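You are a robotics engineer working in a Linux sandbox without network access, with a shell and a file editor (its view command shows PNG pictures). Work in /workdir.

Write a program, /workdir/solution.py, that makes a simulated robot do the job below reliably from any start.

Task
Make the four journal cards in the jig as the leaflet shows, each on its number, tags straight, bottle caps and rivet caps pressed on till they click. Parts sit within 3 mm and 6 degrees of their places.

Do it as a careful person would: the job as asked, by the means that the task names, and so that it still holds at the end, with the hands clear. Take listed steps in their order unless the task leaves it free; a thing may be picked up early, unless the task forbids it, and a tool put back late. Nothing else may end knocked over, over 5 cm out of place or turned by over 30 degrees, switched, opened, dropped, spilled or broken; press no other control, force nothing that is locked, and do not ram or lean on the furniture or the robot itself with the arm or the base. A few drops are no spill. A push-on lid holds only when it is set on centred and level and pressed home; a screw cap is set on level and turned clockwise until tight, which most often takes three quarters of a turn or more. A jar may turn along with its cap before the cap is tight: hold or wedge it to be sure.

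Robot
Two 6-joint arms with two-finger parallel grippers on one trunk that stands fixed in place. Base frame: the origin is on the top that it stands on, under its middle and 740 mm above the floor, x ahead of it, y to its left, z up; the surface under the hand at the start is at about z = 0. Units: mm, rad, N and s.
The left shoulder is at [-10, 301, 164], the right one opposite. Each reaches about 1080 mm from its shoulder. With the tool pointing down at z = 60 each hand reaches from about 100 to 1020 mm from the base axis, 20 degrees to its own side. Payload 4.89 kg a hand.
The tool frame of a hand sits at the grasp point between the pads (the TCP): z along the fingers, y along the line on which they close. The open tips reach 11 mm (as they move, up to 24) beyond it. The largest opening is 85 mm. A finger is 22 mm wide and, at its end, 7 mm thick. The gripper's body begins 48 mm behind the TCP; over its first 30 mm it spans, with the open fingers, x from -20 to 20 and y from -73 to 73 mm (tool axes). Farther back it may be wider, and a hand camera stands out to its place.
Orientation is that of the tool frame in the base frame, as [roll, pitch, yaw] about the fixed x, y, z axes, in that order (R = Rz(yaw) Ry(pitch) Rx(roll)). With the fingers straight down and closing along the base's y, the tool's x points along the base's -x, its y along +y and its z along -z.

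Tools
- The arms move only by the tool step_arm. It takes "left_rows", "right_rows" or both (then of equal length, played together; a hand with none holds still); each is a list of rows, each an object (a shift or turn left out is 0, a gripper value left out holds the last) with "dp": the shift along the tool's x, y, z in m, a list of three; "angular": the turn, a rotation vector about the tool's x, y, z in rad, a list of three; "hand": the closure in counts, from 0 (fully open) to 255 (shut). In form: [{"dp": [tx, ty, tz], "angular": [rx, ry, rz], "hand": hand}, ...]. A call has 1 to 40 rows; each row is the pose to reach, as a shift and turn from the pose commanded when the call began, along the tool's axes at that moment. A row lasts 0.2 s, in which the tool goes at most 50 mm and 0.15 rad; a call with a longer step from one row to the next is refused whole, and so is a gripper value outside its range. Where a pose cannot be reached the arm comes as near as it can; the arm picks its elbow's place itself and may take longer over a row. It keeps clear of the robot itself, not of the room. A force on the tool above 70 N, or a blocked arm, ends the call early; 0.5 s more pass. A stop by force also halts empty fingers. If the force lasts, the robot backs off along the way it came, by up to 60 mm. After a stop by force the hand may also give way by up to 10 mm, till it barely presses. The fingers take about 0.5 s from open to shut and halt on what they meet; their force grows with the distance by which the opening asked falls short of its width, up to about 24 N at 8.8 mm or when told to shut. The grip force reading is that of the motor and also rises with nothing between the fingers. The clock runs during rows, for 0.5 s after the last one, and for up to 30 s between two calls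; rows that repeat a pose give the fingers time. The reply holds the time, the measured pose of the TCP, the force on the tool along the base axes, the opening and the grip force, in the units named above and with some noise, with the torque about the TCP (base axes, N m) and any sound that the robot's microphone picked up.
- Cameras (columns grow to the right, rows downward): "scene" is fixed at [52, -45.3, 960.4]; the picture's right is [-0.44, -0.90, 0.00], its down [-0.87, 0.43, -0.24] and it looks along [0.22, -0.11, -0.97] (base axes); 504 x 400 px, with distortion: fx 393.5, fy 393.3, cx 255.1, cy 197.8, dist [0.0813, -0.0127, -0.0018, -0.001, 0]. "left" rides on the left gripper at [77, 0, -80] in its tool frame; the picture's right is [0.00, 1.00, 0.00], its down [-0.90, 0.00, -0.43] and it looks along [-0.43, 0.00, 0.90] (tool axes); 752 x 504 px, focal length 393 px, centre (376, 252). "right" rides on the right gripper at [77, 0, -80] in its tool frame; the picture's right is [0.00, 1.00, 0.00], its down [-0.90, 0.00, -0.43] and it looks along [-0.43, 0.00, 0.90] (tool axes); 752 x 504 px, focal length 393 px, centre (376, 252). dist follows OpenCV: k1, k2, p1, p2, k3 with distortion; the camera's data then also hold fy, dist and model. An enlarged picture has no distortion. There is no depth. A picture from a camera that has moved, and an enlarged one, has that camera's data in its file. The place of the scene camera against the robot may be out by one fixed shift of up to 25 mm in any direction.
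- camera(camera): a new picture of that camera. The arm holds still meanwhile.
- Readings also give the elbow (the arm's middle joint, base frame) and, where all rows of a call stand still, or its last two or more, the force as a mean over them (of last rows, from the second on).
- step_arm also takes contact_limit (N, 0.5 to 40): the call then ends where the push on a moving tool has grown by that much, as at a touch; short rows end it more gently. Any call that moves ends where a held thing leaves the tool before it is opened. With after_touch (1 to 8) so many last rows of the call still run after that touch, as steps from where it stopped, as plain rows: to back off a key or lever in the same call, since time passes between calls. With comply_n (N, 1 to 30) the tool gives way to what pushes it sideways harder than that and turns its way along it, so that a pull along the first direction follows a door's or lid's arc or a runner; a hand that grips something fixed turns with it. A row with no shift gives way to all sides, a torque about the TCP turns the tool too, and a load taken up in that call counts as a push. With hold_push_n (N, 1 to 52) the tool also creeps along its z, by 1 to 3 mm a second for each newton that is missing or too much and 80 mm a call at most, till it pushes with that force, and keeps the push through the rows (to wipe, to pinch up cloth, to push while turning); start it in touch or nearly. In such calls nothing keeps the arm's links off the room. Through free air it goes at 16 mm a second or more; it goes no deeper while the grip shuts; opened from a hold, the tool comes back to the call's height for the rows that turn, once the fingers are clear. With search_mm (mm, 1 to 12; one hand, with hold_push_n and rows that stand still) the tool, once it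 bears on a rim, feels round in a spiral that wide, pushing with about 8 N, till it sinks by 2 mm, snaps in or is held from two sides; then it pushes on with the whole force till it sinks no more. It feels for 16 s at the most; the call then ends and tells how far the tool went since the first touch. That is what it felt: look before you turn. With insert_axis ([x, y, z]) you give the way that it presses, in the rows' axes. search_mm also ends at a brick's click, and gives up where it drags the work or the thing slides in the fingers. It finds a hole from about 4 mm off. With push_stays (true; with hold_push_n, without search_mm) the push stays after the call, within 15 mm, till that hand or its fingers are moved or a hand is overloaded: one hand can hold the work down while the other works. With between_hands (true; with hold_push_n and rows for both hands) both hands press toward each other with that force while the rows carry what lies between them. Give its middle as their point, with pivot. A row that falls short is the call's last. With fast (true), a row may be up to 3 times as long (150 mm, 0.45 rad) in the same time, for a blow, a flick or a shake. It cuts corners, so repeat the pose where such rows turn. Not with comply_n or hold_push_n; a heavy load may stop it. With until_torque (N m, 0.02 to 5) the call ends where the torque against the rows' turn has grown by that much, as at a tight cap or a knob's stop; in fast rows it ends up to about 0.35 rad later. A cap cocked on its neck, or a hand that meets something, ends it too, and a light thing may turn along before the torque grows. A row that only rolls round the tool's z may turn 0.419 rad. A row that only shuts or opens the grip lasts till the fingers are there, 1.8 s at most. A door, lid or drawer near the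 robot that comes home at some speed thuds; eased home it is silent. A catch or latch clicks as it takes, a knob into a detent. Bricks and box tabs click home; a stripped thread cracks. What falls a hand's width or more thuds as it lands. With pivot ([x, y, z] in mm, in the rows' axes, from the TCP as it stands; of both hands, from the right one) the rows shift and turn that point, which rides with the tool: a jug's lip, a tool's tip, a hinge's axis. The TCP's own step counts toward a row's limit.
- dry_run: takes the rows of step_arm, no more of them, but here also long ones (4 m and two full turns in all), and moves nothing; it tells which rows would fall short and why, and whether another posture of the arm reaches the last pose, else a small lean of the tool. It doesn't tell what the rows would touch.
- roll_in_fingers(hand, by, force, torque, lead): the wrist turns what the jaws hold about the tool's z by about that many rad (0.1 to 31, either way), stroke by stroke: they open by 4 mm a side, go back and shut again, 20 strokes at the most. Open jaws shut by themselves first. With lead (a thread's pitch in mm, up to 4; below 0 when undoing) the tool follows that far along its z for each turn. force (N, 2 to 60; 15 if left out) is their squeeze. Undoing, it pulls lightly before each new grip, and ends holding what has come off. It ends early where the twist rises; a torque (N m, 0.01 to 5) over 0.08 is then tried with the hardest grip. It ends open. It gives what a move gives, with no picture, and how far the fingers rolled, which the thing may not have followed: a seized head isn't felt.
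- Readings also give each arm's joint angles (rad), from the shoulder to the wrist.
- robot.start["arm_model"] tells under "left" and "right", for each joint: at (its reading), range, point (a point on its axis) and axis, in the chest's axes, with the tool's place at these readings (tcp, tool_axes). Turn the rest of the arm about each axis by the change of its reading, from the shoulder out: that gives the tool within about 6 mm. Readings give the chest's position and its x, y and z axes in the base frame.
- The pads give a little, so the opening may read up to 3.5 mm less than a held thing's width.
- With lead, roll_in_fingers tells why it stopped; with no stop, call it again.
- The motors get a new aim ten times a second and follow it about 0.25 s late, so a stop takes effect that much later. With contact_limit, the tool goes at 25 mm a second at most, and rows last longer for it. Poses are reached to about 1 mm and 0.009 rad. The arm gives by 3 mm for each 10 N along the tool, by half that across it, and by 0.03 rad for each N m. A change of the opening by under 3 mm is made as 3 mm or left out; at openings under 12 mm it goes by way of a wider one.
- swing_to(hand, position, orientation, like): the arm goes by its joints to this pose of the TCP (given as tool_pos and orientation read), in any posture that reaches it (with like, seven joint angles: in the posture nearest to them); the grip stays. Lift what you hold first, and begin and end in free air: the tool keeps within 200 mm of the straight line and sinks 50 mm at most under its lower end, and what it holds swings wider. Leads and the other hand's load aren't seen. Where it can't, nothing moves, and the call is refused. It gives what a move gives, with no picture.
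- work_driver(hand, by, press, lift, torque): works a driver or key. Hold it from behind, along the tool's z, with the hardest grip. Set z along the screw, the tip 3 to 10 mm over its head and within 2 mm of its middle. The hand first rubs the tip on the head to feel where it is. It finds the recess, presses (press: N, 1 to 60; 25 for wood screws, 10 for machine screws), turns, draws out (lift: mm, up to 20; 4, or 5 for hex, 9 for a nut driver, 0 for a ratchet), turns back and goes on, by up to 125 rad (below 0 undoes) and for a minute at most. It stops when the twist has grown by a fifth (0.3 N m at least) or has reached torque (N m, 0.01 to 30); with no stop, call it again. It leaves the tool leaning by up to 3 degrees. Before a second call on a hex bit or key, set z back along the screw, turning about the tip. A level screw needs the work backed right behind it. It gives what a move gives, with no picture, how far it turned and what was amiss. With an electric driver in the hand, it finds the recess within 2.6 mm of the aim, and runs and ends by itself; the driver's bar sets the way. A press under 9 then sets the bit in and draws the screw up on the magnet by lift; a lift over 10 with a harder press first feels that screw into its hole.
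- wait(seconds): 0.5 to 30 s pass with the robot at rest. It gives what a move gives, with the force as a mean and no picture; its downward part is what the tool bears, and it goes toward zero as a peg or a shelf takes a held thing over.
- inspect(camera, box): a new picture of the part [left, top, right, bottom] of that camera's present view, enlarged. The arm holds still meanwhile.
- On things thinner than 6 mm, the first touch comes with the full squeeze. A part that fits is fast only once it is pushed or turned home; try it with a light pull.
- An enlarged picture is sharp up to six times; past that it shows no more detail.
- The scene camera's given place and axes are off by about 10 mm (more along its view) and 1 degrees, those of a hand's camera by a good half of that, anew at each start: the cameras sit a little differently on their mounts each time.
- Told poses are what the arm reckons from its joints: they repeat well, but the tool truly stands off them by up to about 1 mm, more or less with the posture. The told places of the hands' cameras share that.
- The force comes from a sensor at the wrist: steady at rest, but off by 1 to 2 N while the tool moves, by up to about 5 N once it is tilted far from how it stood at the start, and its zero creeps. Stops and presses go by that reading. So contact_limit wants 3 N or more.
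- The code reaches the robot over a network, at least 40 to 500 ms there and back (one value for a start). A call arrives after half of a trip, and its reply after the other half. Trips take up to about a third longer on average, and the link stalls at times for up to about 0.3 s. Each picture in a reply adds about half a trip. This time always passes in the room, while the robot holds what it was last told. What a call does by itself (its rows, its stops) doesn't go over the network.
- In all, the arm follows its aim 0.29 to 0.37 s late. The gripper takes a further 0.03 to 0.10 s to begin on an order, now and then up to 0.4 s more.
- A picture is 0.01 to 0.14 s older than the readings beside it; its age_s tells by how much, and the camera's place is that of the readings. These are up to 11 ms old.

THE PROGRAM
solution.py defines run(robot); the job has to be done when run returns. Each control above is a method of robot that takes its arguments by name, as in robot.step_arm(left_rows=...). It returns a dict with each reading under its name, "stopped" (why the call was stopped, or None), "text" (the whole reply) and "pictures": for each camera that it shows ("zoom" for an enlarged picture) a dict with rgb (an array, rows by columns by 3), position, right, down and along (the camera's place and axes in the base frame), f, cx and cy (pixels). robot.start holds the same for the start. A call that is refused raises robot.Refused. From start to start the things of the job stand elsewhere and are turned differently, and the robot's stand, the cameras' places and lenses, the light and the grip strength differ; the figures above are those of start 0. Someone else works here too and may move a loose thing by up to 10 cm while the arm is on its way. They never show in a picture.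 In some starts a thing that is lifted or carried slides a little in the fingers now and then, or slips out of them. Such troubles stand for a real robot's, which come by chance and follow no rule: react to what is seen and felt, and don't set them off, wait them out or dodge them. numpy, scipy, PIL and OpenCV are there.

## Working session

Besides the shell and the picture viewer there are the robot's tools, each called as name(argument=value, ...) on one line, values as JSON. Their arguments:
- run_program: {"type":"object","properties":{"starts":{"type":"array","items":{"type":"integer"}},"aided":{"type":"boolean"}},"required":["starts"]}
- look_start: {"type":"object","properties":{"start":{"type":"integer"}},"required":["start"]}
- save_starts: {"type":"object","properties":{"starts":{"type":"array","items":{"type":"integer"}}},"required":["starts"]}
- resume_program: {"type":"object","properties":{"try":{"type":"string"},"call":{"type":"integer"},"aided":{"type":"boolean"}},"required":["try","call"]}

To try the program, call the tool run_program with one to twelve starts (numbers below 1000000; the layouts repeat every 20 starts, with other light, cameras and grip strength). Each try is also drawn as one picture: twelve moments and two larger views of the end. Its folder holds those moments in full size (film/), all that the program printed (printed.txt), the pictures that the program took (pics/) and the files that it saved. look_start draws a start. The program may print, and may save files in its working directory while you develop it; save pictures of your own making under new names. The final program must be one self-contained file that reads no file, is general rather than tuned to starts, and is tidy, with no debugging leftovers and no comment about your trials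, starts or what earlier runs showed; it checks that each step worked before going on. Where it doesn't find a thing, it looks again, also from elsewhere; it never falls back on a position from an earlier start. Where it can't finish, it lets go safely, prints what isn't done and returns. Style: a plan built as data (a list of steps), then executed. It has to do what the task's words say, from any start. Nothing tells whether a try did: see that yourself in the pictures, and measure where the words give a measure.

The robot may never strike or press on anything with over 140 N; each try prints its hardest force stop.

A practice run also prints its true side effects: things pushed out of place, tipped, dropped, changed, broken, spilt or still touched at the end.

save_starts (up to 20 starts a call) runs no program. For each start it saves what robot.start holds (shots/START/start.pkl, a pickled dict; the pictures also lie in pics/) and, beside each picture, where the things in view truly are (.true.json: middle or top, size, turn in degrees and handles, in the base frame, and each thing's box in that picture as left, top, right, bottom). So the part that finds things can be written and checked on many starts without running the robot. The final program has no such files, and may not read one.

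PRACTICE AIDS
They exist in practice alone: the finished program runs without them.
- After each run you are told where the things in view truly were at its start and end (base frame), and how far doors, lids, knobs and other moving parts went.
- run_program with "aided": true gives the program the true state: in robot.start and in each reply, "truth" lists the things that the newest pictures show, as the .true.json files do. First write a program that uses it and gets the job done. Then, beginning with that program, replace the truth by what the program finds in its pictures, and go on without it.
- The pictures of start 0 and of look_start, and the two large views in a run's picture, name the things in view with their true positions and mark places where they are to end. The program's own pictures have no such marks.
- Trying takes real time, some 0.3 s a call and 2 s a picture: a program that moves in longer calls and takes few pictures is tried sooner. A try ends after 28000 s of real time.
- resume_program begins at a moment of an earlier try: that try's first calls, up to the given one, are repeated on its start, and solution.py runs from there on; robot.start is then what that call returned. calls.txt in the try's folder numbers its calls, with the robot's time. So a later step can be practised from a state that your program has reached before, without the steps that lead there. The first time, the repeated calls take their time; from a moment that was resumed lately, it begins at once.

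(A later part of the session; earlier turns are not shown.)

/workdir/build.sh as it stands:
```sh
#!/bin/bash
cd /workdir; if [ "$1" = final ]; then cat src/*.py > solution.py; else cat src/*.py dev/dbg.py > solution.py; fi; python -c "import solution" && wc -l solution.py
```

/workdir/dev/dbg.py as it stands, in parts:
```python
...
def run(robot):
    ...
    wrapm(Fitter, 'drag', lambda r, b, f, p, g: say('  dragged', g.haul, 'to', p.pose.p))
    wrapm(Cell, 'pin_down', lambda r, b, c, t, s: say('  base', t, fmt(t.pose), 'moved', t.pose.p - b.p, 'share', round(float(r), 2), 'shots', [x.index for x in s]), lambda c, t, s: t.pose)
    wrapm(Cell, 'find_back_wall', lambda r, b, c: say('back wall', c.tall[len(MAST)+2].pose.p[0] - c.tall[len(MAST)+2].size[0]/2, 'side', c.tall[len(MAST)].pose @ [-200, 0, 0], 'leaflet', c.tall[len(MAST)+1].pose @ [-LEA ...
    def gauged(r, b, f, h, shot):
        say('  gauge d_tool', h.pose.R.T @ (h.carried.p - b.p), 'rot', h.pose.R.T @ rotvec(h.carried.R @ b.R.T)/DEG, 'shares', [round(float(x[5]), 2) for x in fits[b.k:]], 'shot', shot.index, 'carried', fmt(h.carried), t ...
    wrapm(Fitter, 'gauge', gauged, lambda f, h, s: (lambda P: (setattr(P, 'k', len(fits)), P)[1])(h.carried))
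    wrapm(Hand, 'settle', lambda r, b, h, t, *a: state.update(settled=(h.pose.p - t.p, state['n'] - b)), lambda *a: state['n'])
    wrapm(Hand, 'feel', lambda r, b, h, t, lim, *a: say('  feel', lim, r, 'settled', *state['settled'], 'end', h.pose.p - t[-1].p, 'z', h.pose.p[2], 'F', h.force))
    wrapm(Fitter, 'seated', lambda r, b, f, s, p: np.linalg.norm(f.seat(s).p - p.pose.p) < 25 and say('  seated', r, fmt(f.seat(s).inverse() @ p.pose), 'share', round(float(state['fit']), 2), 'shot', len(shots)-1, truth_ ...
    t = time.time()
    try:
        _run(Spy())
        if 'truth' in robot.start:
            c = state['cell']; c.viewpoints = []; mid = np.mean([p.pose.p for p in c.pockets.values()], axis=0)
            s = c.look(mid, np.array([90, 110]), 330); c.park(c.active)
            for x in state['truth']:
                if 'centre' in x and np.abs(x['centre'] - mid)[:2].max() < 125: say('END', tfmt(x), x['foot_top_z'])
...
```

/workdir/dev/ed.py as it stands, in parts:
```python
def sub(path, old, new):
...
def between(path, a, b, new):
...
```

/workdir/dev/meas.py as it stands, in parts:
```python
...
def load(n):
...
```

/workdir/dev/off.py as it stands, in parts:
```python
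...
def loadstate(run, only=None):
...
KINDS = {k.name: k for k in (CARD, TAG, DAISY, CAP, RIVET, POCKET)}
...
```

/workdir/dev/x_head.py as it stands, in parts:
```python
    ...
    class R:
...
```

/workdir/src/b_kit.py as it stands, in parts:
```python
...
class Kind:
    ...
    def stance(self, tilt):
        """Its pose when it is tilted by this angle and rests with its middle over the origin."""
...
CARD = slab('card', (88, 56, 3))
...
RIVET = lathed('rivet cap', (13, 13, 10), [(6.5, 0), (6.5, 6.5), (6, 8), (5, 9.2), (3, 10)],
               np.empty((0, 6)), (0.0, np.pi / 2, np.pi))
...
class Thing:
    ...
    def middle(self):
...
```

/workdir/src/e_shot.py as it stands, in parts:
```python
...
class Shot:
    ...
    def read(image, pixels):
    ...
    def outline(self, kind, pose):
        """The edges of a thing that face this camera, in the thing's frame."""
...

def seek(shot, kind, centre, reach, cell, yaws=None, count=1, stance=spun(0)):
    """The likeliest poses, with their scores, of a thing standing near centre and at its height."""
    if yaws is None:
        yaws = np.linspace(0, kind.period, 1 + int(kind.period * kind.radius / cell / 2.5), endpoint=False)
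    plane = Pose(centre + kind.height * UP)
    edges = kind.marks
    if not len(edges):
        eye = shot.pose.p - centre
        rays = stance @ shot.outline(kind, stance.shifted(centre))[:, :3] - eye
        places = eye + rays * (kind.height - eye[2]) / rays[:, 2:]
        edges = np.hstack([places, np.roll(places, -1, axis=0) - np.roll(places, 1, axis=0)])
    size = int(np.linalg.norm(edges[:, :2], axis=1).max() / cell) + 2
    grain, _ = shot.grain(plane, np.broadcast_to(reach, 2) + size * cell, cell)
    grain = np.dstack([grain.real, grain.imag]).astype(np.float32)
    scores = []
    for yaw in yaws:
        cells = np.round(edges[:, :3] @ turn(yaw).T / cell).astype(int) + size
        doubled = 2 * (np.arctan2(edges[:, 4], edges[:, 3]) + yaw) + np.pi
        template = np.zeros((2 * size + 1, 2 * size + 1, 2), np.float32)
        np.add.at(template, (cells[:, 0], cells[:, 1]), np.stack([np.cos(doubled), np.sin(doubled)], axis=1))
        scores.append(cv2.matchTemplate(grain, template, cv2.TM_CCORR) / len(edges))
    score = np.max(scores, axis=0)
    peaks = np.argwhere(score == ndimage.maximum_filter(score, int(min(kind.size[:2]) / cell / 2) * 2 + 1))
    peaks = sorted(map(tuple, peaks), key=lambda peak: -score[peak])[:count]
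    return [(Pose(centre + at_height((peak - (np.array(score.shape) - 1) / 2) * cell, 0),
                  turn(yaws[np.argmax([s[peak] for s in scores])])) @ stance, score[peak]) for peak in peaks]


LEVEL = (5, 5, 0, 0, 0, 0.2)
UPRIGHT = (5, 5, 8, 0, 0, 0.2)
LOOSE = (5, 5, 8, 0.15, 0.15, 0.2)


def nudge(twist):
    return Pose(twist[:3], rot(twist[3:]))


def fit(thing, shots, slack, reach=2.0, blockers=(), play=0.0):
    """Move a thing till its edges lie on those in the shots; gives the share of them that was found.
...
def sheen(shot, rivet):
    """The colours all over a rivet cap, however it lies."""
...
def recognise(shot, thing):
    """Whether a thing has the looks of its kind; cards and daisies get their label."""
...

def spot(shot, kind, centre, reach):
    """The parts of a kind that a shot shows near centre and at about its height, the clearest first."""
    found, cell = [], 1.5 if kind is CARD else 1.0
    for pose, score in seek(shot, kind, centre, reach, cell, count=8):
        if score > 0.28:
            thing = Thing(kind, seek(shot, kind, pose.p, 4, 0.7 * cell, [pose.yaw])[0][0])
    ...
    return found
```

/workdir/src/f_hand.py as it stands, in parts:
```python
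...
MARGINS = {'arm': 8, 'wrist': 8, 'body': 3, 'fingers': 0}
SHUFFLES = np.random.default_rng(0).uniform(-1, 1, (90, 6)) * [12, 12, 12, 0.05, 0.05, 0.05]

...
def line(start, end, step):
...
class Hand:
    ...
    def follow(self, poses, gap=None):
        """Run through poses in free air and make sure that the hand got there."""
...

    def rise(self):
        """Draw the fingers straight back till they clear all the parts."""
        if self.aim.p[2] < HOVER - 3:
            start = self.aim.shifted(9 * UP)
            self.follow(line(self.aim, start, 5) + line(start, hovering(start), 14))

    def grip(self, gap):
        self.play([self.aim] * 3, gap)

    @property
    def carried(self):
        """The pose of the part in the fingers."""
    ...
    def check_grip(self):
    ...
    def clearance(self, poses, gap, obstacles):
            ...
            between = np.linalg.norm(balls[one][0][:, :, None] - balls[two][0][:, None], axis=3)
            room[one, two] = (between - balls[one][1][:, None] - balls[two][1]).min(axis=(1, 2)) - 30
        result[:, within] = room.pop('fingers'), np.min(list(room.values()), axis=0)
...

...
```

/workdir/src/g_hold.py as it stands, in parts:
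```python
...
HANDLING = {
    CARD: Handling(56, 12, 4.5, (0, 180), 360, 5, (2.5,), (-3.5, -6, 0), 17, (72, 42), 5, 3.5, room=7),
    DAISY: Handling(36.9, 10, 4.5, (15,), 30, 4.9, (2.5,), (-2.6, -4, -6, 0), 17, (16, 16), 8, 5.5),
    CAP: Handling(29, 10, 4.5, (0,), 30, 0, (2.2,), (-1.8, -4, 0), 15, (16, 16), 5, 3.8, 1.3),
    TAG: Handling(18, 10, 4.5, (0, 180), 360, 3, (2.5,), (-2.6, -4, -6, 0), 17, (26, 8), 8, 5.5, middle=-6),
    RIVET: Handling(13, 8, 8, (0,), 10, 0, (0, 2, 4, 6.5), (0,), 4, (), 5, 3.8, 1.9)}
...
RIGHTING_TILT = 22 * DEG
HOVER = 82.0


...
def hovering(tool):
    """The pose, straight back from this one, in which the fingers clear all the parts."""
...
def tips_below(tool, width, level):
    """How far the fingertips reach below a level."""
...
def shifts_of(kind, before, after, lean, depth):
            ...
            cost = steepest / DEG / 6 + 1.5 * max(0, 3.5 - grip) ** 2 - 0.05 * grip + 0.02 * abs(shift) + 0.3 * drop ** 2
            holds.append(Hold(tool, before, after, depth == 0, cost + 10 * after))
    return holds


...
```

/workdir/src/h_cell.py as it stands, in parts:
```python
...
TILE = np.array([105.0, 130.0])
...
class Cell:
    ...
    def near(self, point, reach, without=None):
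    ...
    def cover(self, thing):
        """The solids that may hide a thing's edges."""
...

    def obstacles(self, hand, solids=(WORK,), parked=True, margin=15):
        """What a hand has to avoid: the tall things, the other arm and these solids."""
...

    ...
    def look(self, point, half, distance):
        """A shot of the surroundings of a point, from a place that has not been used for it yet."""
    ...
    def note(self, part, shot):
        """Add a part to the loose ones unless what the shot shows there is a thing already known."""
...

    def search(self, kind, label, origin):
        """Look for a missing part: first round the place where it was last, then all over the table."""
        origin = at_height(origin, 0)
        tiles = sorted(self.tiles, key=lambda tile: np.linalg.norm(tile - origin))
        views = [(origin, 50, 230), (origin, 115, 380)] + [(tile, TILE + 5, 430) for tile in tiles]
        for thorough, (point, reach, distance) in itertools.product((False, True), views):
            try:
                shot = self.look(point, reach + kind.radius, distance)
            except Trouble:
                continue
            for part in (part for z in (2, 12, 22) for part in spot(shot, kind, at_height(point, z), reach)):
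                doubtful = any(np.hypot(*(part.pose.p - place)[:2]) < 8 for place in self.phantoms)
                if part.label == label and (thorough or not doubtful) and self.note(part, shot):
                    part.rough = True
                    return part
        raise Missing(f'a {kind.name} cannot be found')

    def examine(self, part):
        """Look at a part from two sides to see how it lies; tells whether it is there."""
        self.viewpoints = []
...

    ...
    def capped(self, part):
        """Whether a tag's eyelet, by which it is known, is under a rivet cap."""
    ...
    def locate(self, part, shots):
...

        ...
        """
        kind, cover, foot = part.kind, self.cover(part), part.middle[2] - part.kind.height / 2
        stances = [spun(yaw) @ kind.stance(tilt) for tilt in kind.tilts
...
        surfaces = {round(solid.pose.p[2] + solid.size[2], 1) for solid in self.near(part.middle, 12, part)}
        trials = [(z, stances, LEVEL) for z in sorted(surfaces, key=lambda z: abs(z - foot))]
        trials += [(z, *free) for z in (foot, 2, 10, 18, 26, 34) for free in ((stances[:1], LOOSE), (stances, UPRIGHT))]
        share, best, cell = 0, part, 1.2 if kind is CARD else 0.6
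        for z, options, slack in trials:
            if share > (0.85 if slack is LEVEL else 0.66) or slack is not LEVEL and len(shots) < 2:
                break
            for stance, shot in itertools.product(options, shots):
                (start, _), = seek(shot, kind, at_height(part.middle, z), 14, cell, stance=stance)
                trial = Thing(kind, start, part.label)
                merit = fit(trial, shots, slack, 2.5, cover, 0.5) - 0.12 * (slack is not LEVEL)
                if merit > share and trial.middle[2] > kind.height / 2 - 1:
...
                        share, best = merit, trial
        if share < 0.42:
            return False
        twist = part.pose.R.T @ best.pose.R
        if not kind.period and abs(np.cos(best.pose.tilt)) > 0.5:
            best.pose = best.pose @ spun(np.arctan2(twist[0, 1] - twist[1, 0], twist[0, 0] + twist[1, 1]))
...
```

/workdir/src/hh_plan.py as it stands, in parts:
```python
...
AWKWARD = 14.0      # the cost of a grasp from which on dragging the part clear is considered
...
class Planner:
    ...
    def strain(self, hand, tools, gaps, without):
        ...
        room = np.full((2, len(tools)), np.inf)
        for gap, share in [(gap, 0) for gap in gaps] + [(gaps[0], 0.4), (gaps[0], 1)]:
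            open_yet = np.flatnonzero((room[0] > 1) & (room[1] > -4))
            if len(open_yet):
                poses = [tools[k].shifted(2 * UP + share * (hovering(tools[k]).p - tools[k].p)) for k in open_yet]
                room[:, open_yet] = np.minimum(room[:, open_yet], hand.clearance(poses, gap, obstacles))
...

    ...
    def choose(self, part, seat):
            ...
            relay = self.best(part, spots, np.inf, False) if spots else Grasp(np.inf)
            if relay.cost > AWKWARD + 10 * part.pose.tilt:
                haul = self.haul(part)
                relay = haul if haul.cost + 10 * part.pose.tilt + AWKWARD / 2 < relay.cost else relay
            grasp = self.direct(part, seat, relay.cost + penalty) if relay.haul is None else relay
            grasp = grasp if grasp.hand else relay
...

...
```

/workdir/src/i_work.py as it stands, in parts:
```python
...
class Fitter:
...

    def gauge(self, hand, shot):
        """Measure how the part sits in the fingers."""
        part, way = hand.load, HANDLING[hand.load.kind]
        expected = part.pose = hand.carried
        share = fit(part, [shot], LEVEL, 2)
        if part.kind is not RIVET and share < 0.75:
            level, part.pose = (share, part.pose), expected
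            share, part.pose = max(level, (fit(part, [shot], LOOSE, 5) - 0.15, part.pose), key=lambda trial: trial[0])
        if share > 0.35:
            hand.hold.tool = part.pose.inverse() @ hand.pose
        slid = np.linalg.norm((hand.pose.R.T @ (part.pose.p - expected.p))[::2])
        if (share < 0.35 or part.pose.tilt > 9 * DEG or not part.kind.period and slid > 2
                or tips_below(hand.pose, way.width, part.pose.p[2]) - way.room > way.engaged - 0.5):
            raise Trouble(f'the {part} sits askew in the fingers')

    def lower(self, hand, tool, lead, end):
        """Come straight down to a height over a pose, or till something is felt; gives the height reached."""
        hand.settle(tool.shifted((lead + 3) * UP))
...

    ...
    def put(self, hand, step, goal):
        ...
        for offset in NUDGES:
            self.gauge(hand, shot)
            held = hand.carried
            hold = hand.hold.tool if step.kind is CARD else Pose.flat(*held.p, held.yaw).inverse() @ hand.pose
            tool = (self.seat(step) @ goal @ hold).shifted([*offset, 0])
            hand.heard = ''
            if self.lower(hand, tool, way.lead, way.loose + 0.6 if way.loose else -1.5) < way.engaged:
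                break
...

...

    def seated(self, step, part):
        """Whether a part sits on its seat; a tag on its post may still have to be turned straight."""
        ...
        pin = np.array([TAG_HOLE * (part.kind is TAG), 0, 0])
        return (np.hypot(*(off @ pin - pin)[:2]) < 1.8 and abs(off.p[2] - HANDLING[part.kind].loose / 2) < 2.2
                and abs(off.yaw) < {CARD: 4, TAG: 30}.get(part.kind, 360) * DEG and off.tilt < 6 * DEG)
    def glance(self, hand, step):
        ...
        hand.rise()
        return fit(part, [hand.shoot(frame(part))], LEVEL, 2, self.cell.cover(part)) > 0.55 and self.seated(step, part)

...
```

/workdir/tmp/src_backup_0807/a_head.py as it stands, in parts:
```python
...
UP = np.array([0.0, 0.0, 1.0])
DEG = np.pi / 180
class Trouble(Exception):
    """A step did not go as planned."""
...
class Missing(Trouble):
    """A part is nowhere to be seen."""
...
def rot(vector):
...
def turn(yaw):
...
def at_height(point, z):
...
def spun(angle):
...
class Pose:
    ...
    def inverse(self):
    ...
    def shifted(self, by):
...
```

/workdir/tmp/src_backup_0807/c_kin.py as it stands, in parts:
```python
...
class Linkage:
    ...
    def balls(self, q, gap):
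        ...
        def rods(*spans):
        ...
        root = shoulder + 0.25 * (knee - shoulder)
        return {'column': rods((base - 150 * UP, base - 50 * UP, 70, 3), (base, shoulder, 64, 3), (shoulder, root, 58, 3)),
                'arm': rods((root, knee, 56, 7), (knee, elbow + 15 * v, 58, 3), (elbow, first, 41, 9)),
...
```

```bash
cd /workdir && python - <<'E'
exec(open('dev/ed.py').read())
# robot's own clearance
sub('src/c_kin.py', "return {'column': rods((base - 150 * UP, base - 50 * UP, 70, 3), (base, shoulder, 64, 3), (shoulder, root, 58, 3)),",
 "return {'column': rods((base - 150 * UP, base, 58, 1), (base - 95 * UP, base - 25 * UP, 77, 3),\n                               (base, shoulder, 64, 3), (shoulder, root, 58, 3)),")
sub('src/h_cell.py', "parked=True, margin=15):", "parked=True, margin=ARM_GAP):")
sub('src/f_hand.py', ".min(axis=(1, 2)) - 30", ".min(axis=(1, 2)) - ARM_GAP - 4")
sub('src/f_hand.py', "SHUFFLES =", "ARM_GAP = 26.0          # that the robot keeps between a hand and an arm\nSHUFFLES =")
between('src/f_hand.py', "    def rise(self):", "    def grip(self", '''    def rise(self):
        """Lift the fingers a little, if the arm lets them, and draw them back till they clear all the parts."""
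        if self.aim.p[2] < HOVER - 3:
            start = self.aim.shifted(LIFT * UP)
            try:
                self.follow(line(self.aim, start, 5) + line(start, hovering(start), 14))
            except Trouble:
                self.check_grip()
                self.follow(line(self.aim, hovering(self.aim), 8))

''')
sub('src/g_hold.py', "HOVER = 82.0\n", "TILT_COST = 20.0        # of leaving a part tilted by one radian\nLIFT, HOVER = 9.0, 82.0\n")
sub('src/g_hold.py', "cost + 10 * after", "cost + TILT_COST * after")
sub('src/hh_plan.py', """        for gap, share in [(gap, 0) for gap in gaps] + [(gaps[0], 0.4), (gaps[0], 1)]:""",
 """        for gap, lift, share in [(gap, 2, 0) for gap in gaps] + [(gaps[0], LIFT, share) for share in (0, 0.35, 0.9)]:""")
sub('src/hh_plan.py', "tools[k].shifted(2 * UP + share", "tools[k].shifted(lift * UP + share")
sub('src/hh_plan.py', """            if relay.cost > AWKWARD + 10 * part.pose.tilt:
                haul = self.haul(part)
                relay = haul if haul.cost + 10 * part.pose.tilt + AWKWARD / 2 < relay.cost else relay
""", """            awkwardness = relay.cost - TILT_COST * part.pose.tilt
            if awkwardness > AWKWARD:
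                haul = self.haul(part)
                relay = haul if haul.cost + AWKWARD / 2 < awkwardness else relay
""")
# seek with stances
between('src/e_shot.py', "def seek(", "LEVEL = (5", '''def seek(shot, kind, centre, reach, cell, yaws=None, count=1, stances=(spun(0),)):
    """The likeliest poses, with their scores, of a thing near centre and at its height, in any of these stances."""
    if yaws is None:
        yaws = np.linspace(0, kind.period, 1 + int(kind.period * kind.radius / cell / 2.5), endpoint=False)
    poses = [stance @ spun(yaw) for stance in stances for yaw in yaws]
    eye, outlines = shot.pose.p - centre, []
    for pose in poses:
        edges = kind.marks if len(kind.marks) else shot.outline(kind, pose.shifted(centre))
        rays = pose @ [edges[:, :3], edges[:, :3] + 0.1 * edges[:, 3:]] - eye
        outlines.append((eye + rays * (kind.height - eye[2]) / rays[..., 2:])[..., :2] / cell)
    size = int(np.abs(outlines).max()) + 2
    grain, _ = shot.grain(Pose(centre + kind.height * UP), np.broadcast_to(reach, 2) + size * cell, cell)
    grain = np.dstack([grain.real, grain.imag]).astype(np.float32)
    scores = []
    for places, ahead in outlines:
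        doubled = 2 * np.arctan2(*(ahead - places).T[::-1]) + np.pi
        template = np.zeros((2 * size + 1, 2 * size + 1, 2), np.float32)
        np.add.at(template, tuple(np.round(places).astype(int).T + size), np.stack([np.cos(doubled), np.sin(doubled)], 1))
        scores.append(cv2.matchTemplate(grain, template, cv2.TM_CCORR) / len(places))
    score = np.max(scores, axis=0)
    peaks = np.argwhere(score == ndimage.maximum_filter(score, int(min(kind.size[:2]) / cell / 2) * 2 + 1))
    peaks = sorted(map(tuple, peaks), key=lambda peak: -score[peak])[:count]
    return [(poses[np.argmax([one[peak] for one in scores])]
             .shifted(centre + at_height((peak - (np.array(score.shape) - 1) / 2) * cell, 0)), score[peak])
            for peak in peaks]


''')
sub('src/e_shot.py', "UPRIGHT = (5, 5, 8, 0, 0, 0.2)\n", "UPRIGHT = (5, 5, 8, 0, 0, 0.2)\nTILTED = (5, 5, 0, 0.15, 0.15, 0.2)\n")
sub('src/e_shot.py', "\n\ndef nudge(twist):", """LEANINGS = [[Pose(np.zeros(3), rot(turn(direction) @ [0, tilt * DEG, 0])) for tilt in (11, 22, 33, 44)]
            for direction in np.arange(8) * np.pi / 4]


def nudge(twist):""")
between('src/e_shot.py', "def spot(", None, '''def spot(shot, kind, centre, reach, leaning=False):
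    """The parts of a kind that a shot shows near centre and at about its height, the clearest first."""
    found, cell = [], 1.5 if kind is CARD else 1.0
    for pose, score in seek(shot, kind, centre, reach, cell, count=8, stances=sum(LEANINGS, []) if leaning else [spun(0)]):
        if score > 0.28:
            thing = Thing(kind, seek(shot, kind, pose.p, 4, 0.7 * cell, [0], stances=[Pose(np.zeros(3), pose.R)])[0][0])
            share, light = fit(thing, [shot], LOOSE if leaning else LEVEL, 2 + leaning), sheen(shot, thing)[:, 1]
            dull = kind is RIVET and light.max() < 1.45 * np.percentile(light, 15)
            if share > (0.62 if dull or leaning else 0.45) and recognise(shot, thing):
                found.append(thing)
    return found
''')
between('src/h_cell.py', "    def search(self", "    def examine(", '''    def search(self, kind, label, origin):
        """Look for a missing part: first round the place where it was last, then all over the table."""
        origin = at_height(origin, 0)
        tiles = sorted(self.tiles, key=lambda tile: np.linalg.norm(tile - origin))
        views = [(origin, 55, 240), (origin, 115, 380), (origin, 70, 280)] + [(tile, TILE + 5, 430) for tile in tiles]
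        for thorough, (point, reach, distance) in itertools.product((False, True), views):
            try:
                shot = self.look(point, reach + kind.radius, distance)
            except Trouble:
                continue
            ways = [(z, False) for z in (2, 12, 22)] + [(z, True) for z in (8, 20) if distance < 300 and kind is not RIVET]
            for part in (part for z, leaning in ways for part in spot(shot, kind, at_height(point, z), reach, leaning)):
                doubtful = any(np.hypot(*(part.pose.p - place)[:2]) < 8 for place in self.phantoms)
                if part.label == label and (thorough or not doubtful) and self.note(part, shot):
                    part.rough = True
                    return part
        raise Missing(f'a {kind.name} cannot be found')

''')
between('src/h_cell.py', "        kind, cover, foot = part.kind", "        if share < 0.42:", '''        kind, cover, foot = part.kind, self.cover(part), part.middle[2] - part.kind.height / 2
        resting = [[spun(yaw) @ kind.stance(tilt)] for tilt in kind.tilts
                   for yaw in np.arange(0, 360, 30 if 0 < tilt < np.pi else 360) * DEG]
        surfaces = {round(solid.pose.p[2] + solid.size[2], 1) for solid in self.near(part.middle, 12, part)}
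        trials = [(z, resting, LEVEL) for z in sorted(surfaces, key=lambda z: abs(z - foot))]
        trials += [(z, *free) for z in (foot, 6, 16, 28) for free in ((resting, UPRIGHT), (resting[:1] + LEANINGS, LOOSE))]
        share, best = 0, part
        for z, groups, slack in trials:
            if share > (0.85 if slack is LEVEL else 0.66):
                break
            cell = (1.2 if kind is CARD else 0.6) * (1.4 if slack is LOOSE else 1)
            for stances, shot in itertools.product(groups, shots):
                (start, _), = seek(shot, kind, at_height(part.middle, z), 14, cell, stances=stances)
                trial = Thing(kind, start, part.label)
                if slack is not LEVEL and fit(trial, [shot], slack, 3.5, cover) < 0.4:
                    continue
                merit = fit(trial, shots, slack, 2.5, cover, 0.5) - 0.12 * (slack is not LEVEL)
                if merit > share and trial.middle[2] > kind.height / 2 - 1:
                    if self.capped(part) or any(recognise(one, trial) for one in shots[::-1]):
                        share, best = merit, trial
''')
# gauge
between('src/i_work.py', "    def gauge(self", "    def lower(self", '''    def gauge(self, hand, shot):
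        """Measure how the part sits in the fingers; gives how far over its seat the fingertips will stop it."""
        part, way, expected = hand.load, HANDLING[hand.load.kind], hand.carried
        trials = []
        for rank, slack in enumerate((LEVEL,) if part.kind is RIVET else (LEVEL, TILTED, LOOSE)):
            part.pose = expected
            trials.append((fit(part, [shot], slack, 5 if slack is LOOSE else 2.5) - 0.09 * rank, part.pose))
        share, part.pose = max(trials, key=lambda trial: trial[0])
        if share > 0.35:
            hand.hold.tool = part.pose.inverse() @ hand.pose
        slid = np.linalg.norm((hand.pose.R.T @ (part.pose.p - expected.p))[::2])
        stop = tips_below(hand.pose, way.width, part.pose.p[2]) - way.room
        if share < 0.35 or part.pose.tilt > 10 * DEG or stop > way.lead - 0.7 or part.kind is RIVET and slid > 2:
            raise Trouble(f'the {part} sits askew in the fingers')
        return stop

''')
sub('src/i_work.py', "            self.gauge(hand, shot)\n            held = hand.carried\n", "            engaged = max(way.engaged, self.gauge(hand, shot) + 0.5)\n            held = hand.carried\n")
sub('src/i_work.py', "if way.loose else -1.5) < way.engaged:", "if way.loose else -1.5) < engaged:")
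# seated
sub('src/i_work.py', "def seated(self, step, part):", "def seated(self, step, part, within=4.0):")
sub('src/i_work.py', "(off @ pin - pin)[:2]) < 1.8 and", "(off @ pin - pin)[:2]) < within and")
sub('src/i_work.py', "self.cell.cover(part)) > 0.55 and self.seated(step, part)", "self.cell.cover(part)) > 0.55 and self.seated(step, part, 1.8)")
sub('dev/dbg.py', "lambda r, b, f, s, p: np.linalg.norm", "lambda r, b, f, s, p, *a: np.linalg.norm")
E
cat > dev/t_g2.py <<'E'
exec(open('/workdir/dev/off.py').read())
for run in sys.argv[2:]:
    st = pickle.load(open(f'runs/{run}/state.pkl', 'rb'))
    idx = sorted({sh[0] for name, sh, slack, p, R, r, who in st['fits'] if who == 'gauge' and sys.argv[1] in name})
    st, hands, shots = loadstate(run, idx)
    for i in idx:
        d = st['shots'][i]; T = Pose(*d['tool']); exp = Pose(*d['load'][1:]); kind = KINDS[d['load'][0]]
        ts = [t for t in d['truth'] or [] if 'centre' in t and kind.name in t['name'] and np.linalg.norm(t['centre'] - exp.p) < 15]
        if not ts: continue
        out = []
        for rank, slack in enumerate((LEVEL, TILTED, LOOSE)):
            t = Thing(kind, exp); r = fit(t, [shots[i]], slack, 5 if slack is LOOSE else 2.5)
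            out.append((r - 0.09*rank, f'{r:.2f} e {(T.R.T @ (t.middle - ts[0]["centre"])).round(1)} t{t.pose.tilt/DEG:.0f}'))
        k = np.argmax([o[0] for o in out])
        print(run[9:], i, ' | '.join('*'*(int(k) == j) + o[1] for j, o in enumerate(out)), 'T', ts[0].get('tilt'))
E
python dev/t_g2.py bottle 029_start{3,12,16} | cut -c1-170; python dev/t_g2.py tag 029_start{13,3} | cut -c1-170
```

```text
3 93 0.59 e [-1.3 -0.4  2. ] t0 | *0.84 e [-1.2 -0.5  2. ] t5 | 0.89 e [ 0.6 -0.6  0.1] t4 T 3
3 101 *0.86 e [ 1.6 -0.3 -0. ] t0 | 0.87 e [ 1.6 -0.3 -0. ] t2 | 0.88 e [ 1.7 -0.3 -0.2] t1 T 1
3 106 0.61 e [1.  0.2 0.3] t0 | *0.87 e [1.  0.2 0.3] t5 | 0.88 e [ 1.2  0.2 -0. ] t5 T 5
12 69 0.56 e [ 0.  -0.7  0.5] t0 | *0.87 e [-0.1 -0.9  0.5] t7 | 0.86 e [ 0.6 -1.  -0.2] t7 T 7
12 77 *0.80 e [1.5 1.4 0.2] t0 | 0.85 e [1.4 1.3 0.2] t3 | 0.88 e [ 1.9  1.3 -0.4] t3 T 3
12 87 0.57 e [ 0.7 -1.1  0.9] t0 | *0.84 e [ 0.7 -1.   0.9] t5 | 0.87 e [ 1.6 -1.1 -0.2] t5 T 6
12 92 0.56 e [ 0.3 -0.7  0.8] t0 | *0.88 e [ 0.3 -0.7  0.8] t6 | 0.90 e [ 0.8 -0.8  0.2] t6 T 6
16 79 0.73 e [-0.6 -0.4  0.3] t0 | *0.87 e [-0.6 -0.5  0.3] t3 | 0.91 e [ 0.3 -0.5 -0.7] t3 T 2
16 87 0.67 e [0.  0.3 0.9] t0 | *0.86 e [0.  0.5 0.9] t5 | 0.91 e [ 1.1  0.4 -0.3] t5 T 5
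16 92 0.73 e [ 0.5 -0.  -0.1] t0 | *0.89 e [ 0.5 -0.1 -0.1] t3 | 0.91 e [ 0.9 -0.1 -0.6] t3 T 3
13 113 *0.84 e [-0.7 -0.3 -0. ] t0 | 0.83 e [-0.6 -0.3 -0. ] t1 | 0.83 e [-0.2 -0.3 -0.6] t0 T 0
13 118 *0.84 e [ 0.5  0.1 -0.7] t0 | 0.84 e [ 0.5  0.1 -0.7] t0 | 0.70 e [ 1.4  0.1 -0.6] t3 T 0
13 123 0.74 e [ 0.2 -0.2  0.4] t0 | *0.96 e [-0.  -0.3  0.4] t3 | 0.97 e [ 0.6 -0.3 -0.4] t2 T 2
13 128 0.74 e [-0.3 -0.7  0.6] t0 | *0.93 e [-0.2 -0.8  0.6] t4 | 0.86 e [ 2.3 -0.6 -2.9] t4 T 4
13 136 0.61 e [ 1.6  0.2 -2.4] t0 | *0.85 e [ 2.2  0.  -2.4] t4 | 0.86 e [ 0.6  0.  -0.4] t2 T 2
3 111 *0.79 e [ 1.5 -0.   0.4] t0 | 0.81 e [ 1.4 -0.1  0.4] t1 | 0.72 e [ 2.  -0.1 -0.2] t1 T 2
3 116 *0.68 e [ 1.8 -0.9 -0.1] t0 | 0.71 e [ 1.7 -0.9 -0.1] t3 | 0.71 e [ 1.8 -0.9 -0.2] t3 T 3
3 121 0.65 e [-1.   0.4  0.1] t0 | *0.78 e [-0.8  0.4  0.1] t1 | 0.80 e [ 0.2  0.4 -1.3] t0 T 0
```

```bash
cd /workdir && ls && wc -l src/*.py && cat build.sh && ls runs | tail -8
```

```text
build.sh
dev
pics
runs
shots
solution.py
src
start0
tmp
xb.sh
  100 src/a_head.py
  126 src/b_kit.py
  112 src/c_kin.py
   52 src/d_room.py
  328 src/e_shot.py
  253 src/f_hand.py
   99 src/g_hold.py
  306 src/h_cell.py
  193 src/hh_plan.py
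  333 src/i_work.py
 1902 total
#!/bin/bash
cd /workdir; if [ "$1" = final ]; then cat src/*.py > solution.py; else cat src/*.py dev/dbg.py > solution.py; fi; python -c "import solution" && wc -l solution.py
029_start16
029_start19
029_start3
029_start4
029_start6
029_start7
030_start4
031_start15
```

```bash
cd /workdir && cat src/a_head.py src/b_kit.py
```

```text
"""Assemble four journal cards in their jig with a two-armed robot.

Lengths are in mm, angles in rad, forces in N; places are in the base frame.
"""
import itertools
from contextlib import suppress
from dataclasses import dataclass, field, replace

import cv2
import numpy as np
from scipy import ndimage, optimize
from scipy.sparse.csgraph import dijkstra
from scipy.spatial.distance import cdist
from scipy.spatial.transform import Rotation

UP = np.array([0.0, 0.0, 1.0])
DEG = np.pi / 180


class Trouble(Exception):
    """A step did not go as planned."""


class Dropped(Trouble):
    """A carried part has left the fingers."""


class Missing(Trouble):
    """A part is nowhere to be seen."""


# ---------------------------------------------------------------- geometry

def rot(vector):
    return Rotation.from_rotvec(vector).as_matrix()


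def rotvec(matrix):
    return Rotation.from_matrix(matrix).as_rotvec()


def turn(yaw):
    c, s = np.cos(yaw), np.sin(yaw)
    return np.array([[c, -s, 0.0], [s, c, 0.0], [0.0, 0.0, 1.0]])


def wrap(angle, period=2 * np.pi):
    return (angle + period / 2) % period - period / 2


def at_height(point, z):
    return np.array([point[0], point[1], z], float)


def spun(angle):
    return Pose.flat(0, 0, 0, angle)


def pointing(yaw, lean=0.0):
    """Tool axes for fingers down, the camera behind the heading yaw, leaning ahead."""
    return turn(yaw) @ rot([0, -lean, 0]) @ np.diag([-1.0, 1.0, -1.0])


@dataclass
class Pose:
    p: np.ndarray
    R: np.ndarray = field(default_factory=lambda: np.eye(3))

    @staticmethod
    def flat(x, y, z, yaw=0.0):
        return Pose(np.array([x, y, z], float), turn(yaw))

    @property
    def yaw(self):
        return np.arctan2(self.R[1, 0], self.R[0, 0])

    @property
    def tilt(self):
        return np.arccos(np.clip(self.R[2, 2], -1, 1))

    def __matmul__(self, other):
        if isinstance(other, Pose):
            return Pose(self.p + self.R @ other.p, self.R @ other.R)
        return np.asarray(other, float) @ self.R.T + self.p

    def inverse(self):
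        return Pose(-self.R.T @ self.p, self.R.T)

    def shifted(self, by):
        return Pose(self.p + by, self.R)

    def toward(self, other, share):
        return Pose(self.p + share * (other.p - self.p),
                    self.R @ rot(share * rotvec(self.R.T @ other.R)))

    def apart(self, other):
        """Distance and angle to another pose."""
        return np.linalg.norm(other.p - self.p), np.linalg.norm(rotvec(self.R.T @ other.R))




# ---------------------------------------------------------------- the kit

def ring(radius, z, x=0.0, count=48):
    """Edge points (place, direction) anticlockwise round a level circle."""
    angles = np.arange(count) * 2 * np.pi / count
    c, s = np.cos(angles), np.sin(angles)
    return np.stack([x + radius * c, radius * s, z + 0 * c, -s, c, 0 * c], axis=1)


def loop(corners, z, step):
    """Edge points along a level polygon whose corners run anticlockwise."""
    points = []
    corners = np.array(corners, float)
    for one, two in zip(corners, np.roll(corners, -1, axis=0)):
        length = np.linalg.norm(two - one)
        count = max(1, round(length / step))
        along = (two - one) / length
        points += [[*(one + (k + 0.5) / count * (two - one)), z, *along, 0] for k in range(count)]
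    return np.array(points)


def petals(z):
    """Edge points round a daisy's twelve petals."""
    t = np.linspace(-80, 80, 11) * DEG
    place = np.stack([14.2 + 4.8 * np.cos(t), 3.33 * np.sin(t), z + 0 * t], axis=1)
    along = np.stack([-4.8 * np.sin(t), 3.33 * np.cos(t), 0 * t], axis=1)
    along /= np.linalg.norm(along, axis=1, keepdims=True)
    return np.vstack([np.hstack([place @ turn(a).T, along @ turn(a).T]) for a in np.arange(12) * 30 * DEG])


@dataclass(eq=False)
class Kind:
    """The shape of a sort of thing; its frame sits in the middle of its foot."""
    name: str
    size: tuple
    marks: np.ndarray       # edges on its top
    rims: np.ndarray        # stacked outlines, of which the outermost one shows
    period: float           # the turn after which its edges look the same; 0 if round
    round: bool = False
    tilts: tuple = (0.0,)       # at which it can rest on a level surface

    @property
    def radius(self):
        return self.size[0] / 2 if self.round else np.hypot(*self.size[:2]) / 2

    @property
    def height(self):
        return self.size[2]

    def stance(self, tilt):
        """Its pose when it is tilted by this angle and rests with its middle over the origin."""
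        axes = rot([0, tilt, 0])
        return Pose(-np.array([axes[0, 2] * self.height / 2, 0, (self.rims[..., :3] @ axes[2]).min()]), axes)


def slab(name, size, step=2.0, corners=None, marks=(), period=np.pi):
    x, y, z = size[0] / 2, size[1] / 2, size[2]
    corners = corners or [(x, y), (-x, y), (-x, -y), (x, -y)]
    top = loop(corners, z, step)
    return Kind(name, size, np.vstack([top, *marks]), np.array([top, loop(corners, 0, step)]), period)


def lathed(name, size, profile, marks, tilts=(0.0,)):
    rims = np.array([ring(r, z) for r, z in profile])
    return Kind(name, size, marks, rims, 0, True, tilts)


TAG_HOLE = -12.0
PLATE = slab('jig', (236, 180, 12), 4)
POCKET = slab('pocket', (70, 40, 8))
REST = slab('card rest', (208, 270, 9), 4)
BOARD = slab('daisy board', (164, 272, 9), 4)
CARD = slab('card', (88, 56, 3))
TAG = slab('tag', (38, 18, 3), 1, [(19, 9), (-15, 9), (-19, 5), (-19, -5), (-15, -9), (19, -9)],
           [ring(5, 3, TAG_HOLE, 24), ring(3, 3, TAG_HOLE, 16)], 2 * np.pi)
DAISY = Kind('daisy', (38, 38, 3), np.vstack([petals(3), ring(3, 3, count=16)]),
             np.array([petals(3), petals(0)]), 30 * DEG, True)
CAP = lathed('bottle cap', (29, 29, 8), [(14.6, 0), (14.5, 2.5), (13.6, 5.8), (12.7, 7.3), (10.5, 7.9)],
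             ring(7.1, 8.4))
RIVET = lathed('rivet cap', (13, 13, 10), [(6.5, 0), (6.5, 6.5), (6, 8), (5, 9.2), (3, 10)],
               np.empty((0, 6)), (0.0, np.pi / 2, np.pi))

POCKET_PLACES = [(-55, 46), (55, 46), (-55, -46), (55, -46)]
POCKETS = Kind('pockets', (180, 132, 8), np.vstack([POCKET.marks + [x, y, 0, 0, 0, 0] for x, y in POCKET_PLACES]),
               np.hstack([POCKET.rims + [x, y, 0, 0, 0, 0] for x, y in POCKET_PLACES]), np.pi)
DAISY_POST, TAG_POST = (-20.0, 0.0), (11.0, -15.0)
POST_SIZE = (5, 5, 8)
GUIDE_HEIGHT = 13.0
LEAFLET_WIDTH, LEAFLET_LENGTH, LEAFLET_SLOPE = 420.0, 297.0, 57 * DEG

POCKET_DIGIT, CARD_DIGIT = ((0, 0), (7.25, 11.35)), ((27, 11.7), (5.45, 8.7))
DIGITS = {
    3: '+#####+. #+..###. #....##+ ....+##+ ....###. ..####.. '
       '...+###. .....### .....### #....### #...+##+ ######+.',
    5: '+######. +######. +#...... ++...... +#...... +######. '
       '.....### .....### .....### #....### #...+##+ ######+.',
    8: '.+####+. +##..##+ ###..### ###..### +##..##+ .+####+. '
       '+##..##. ###..### ##+..+## ##+..### ###..### .#####+.',
    9: '.+####.. +##..##. ###..### ###..### ###..### ###..### '
       '.####### .....### .....### ++...##+ ++..+##. +####+..'}
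DAISY_COLOURS = {'white': (1.0, 1.0, 1.0), 'yellow': (1.0, 0.85, 0.15),
                 'orange': (1.0, 0.47, 0.12), 'pink': (1.0, 0.48, 0.65)}


@dataclass(eq=False)
class Thing:
    kind: Kind
    pose: Pose
    label: object = None    # a card's or pocket's number, a daisy's colour
    rough: bool = False     # whether its height and tilt are mere guesses
    put_off: int = 0        # how often it could not be got at

    def __str__(self):
        return self.kind.name if self.label is None else f'{self.kind.name} {self.label}'

    @property
    def top(self):
        return self.pose @ [0, 0, self.kind.height]

    @property
    def middle(self):
        return self.pose @ [0, 0, self.kind.height / 2]
```

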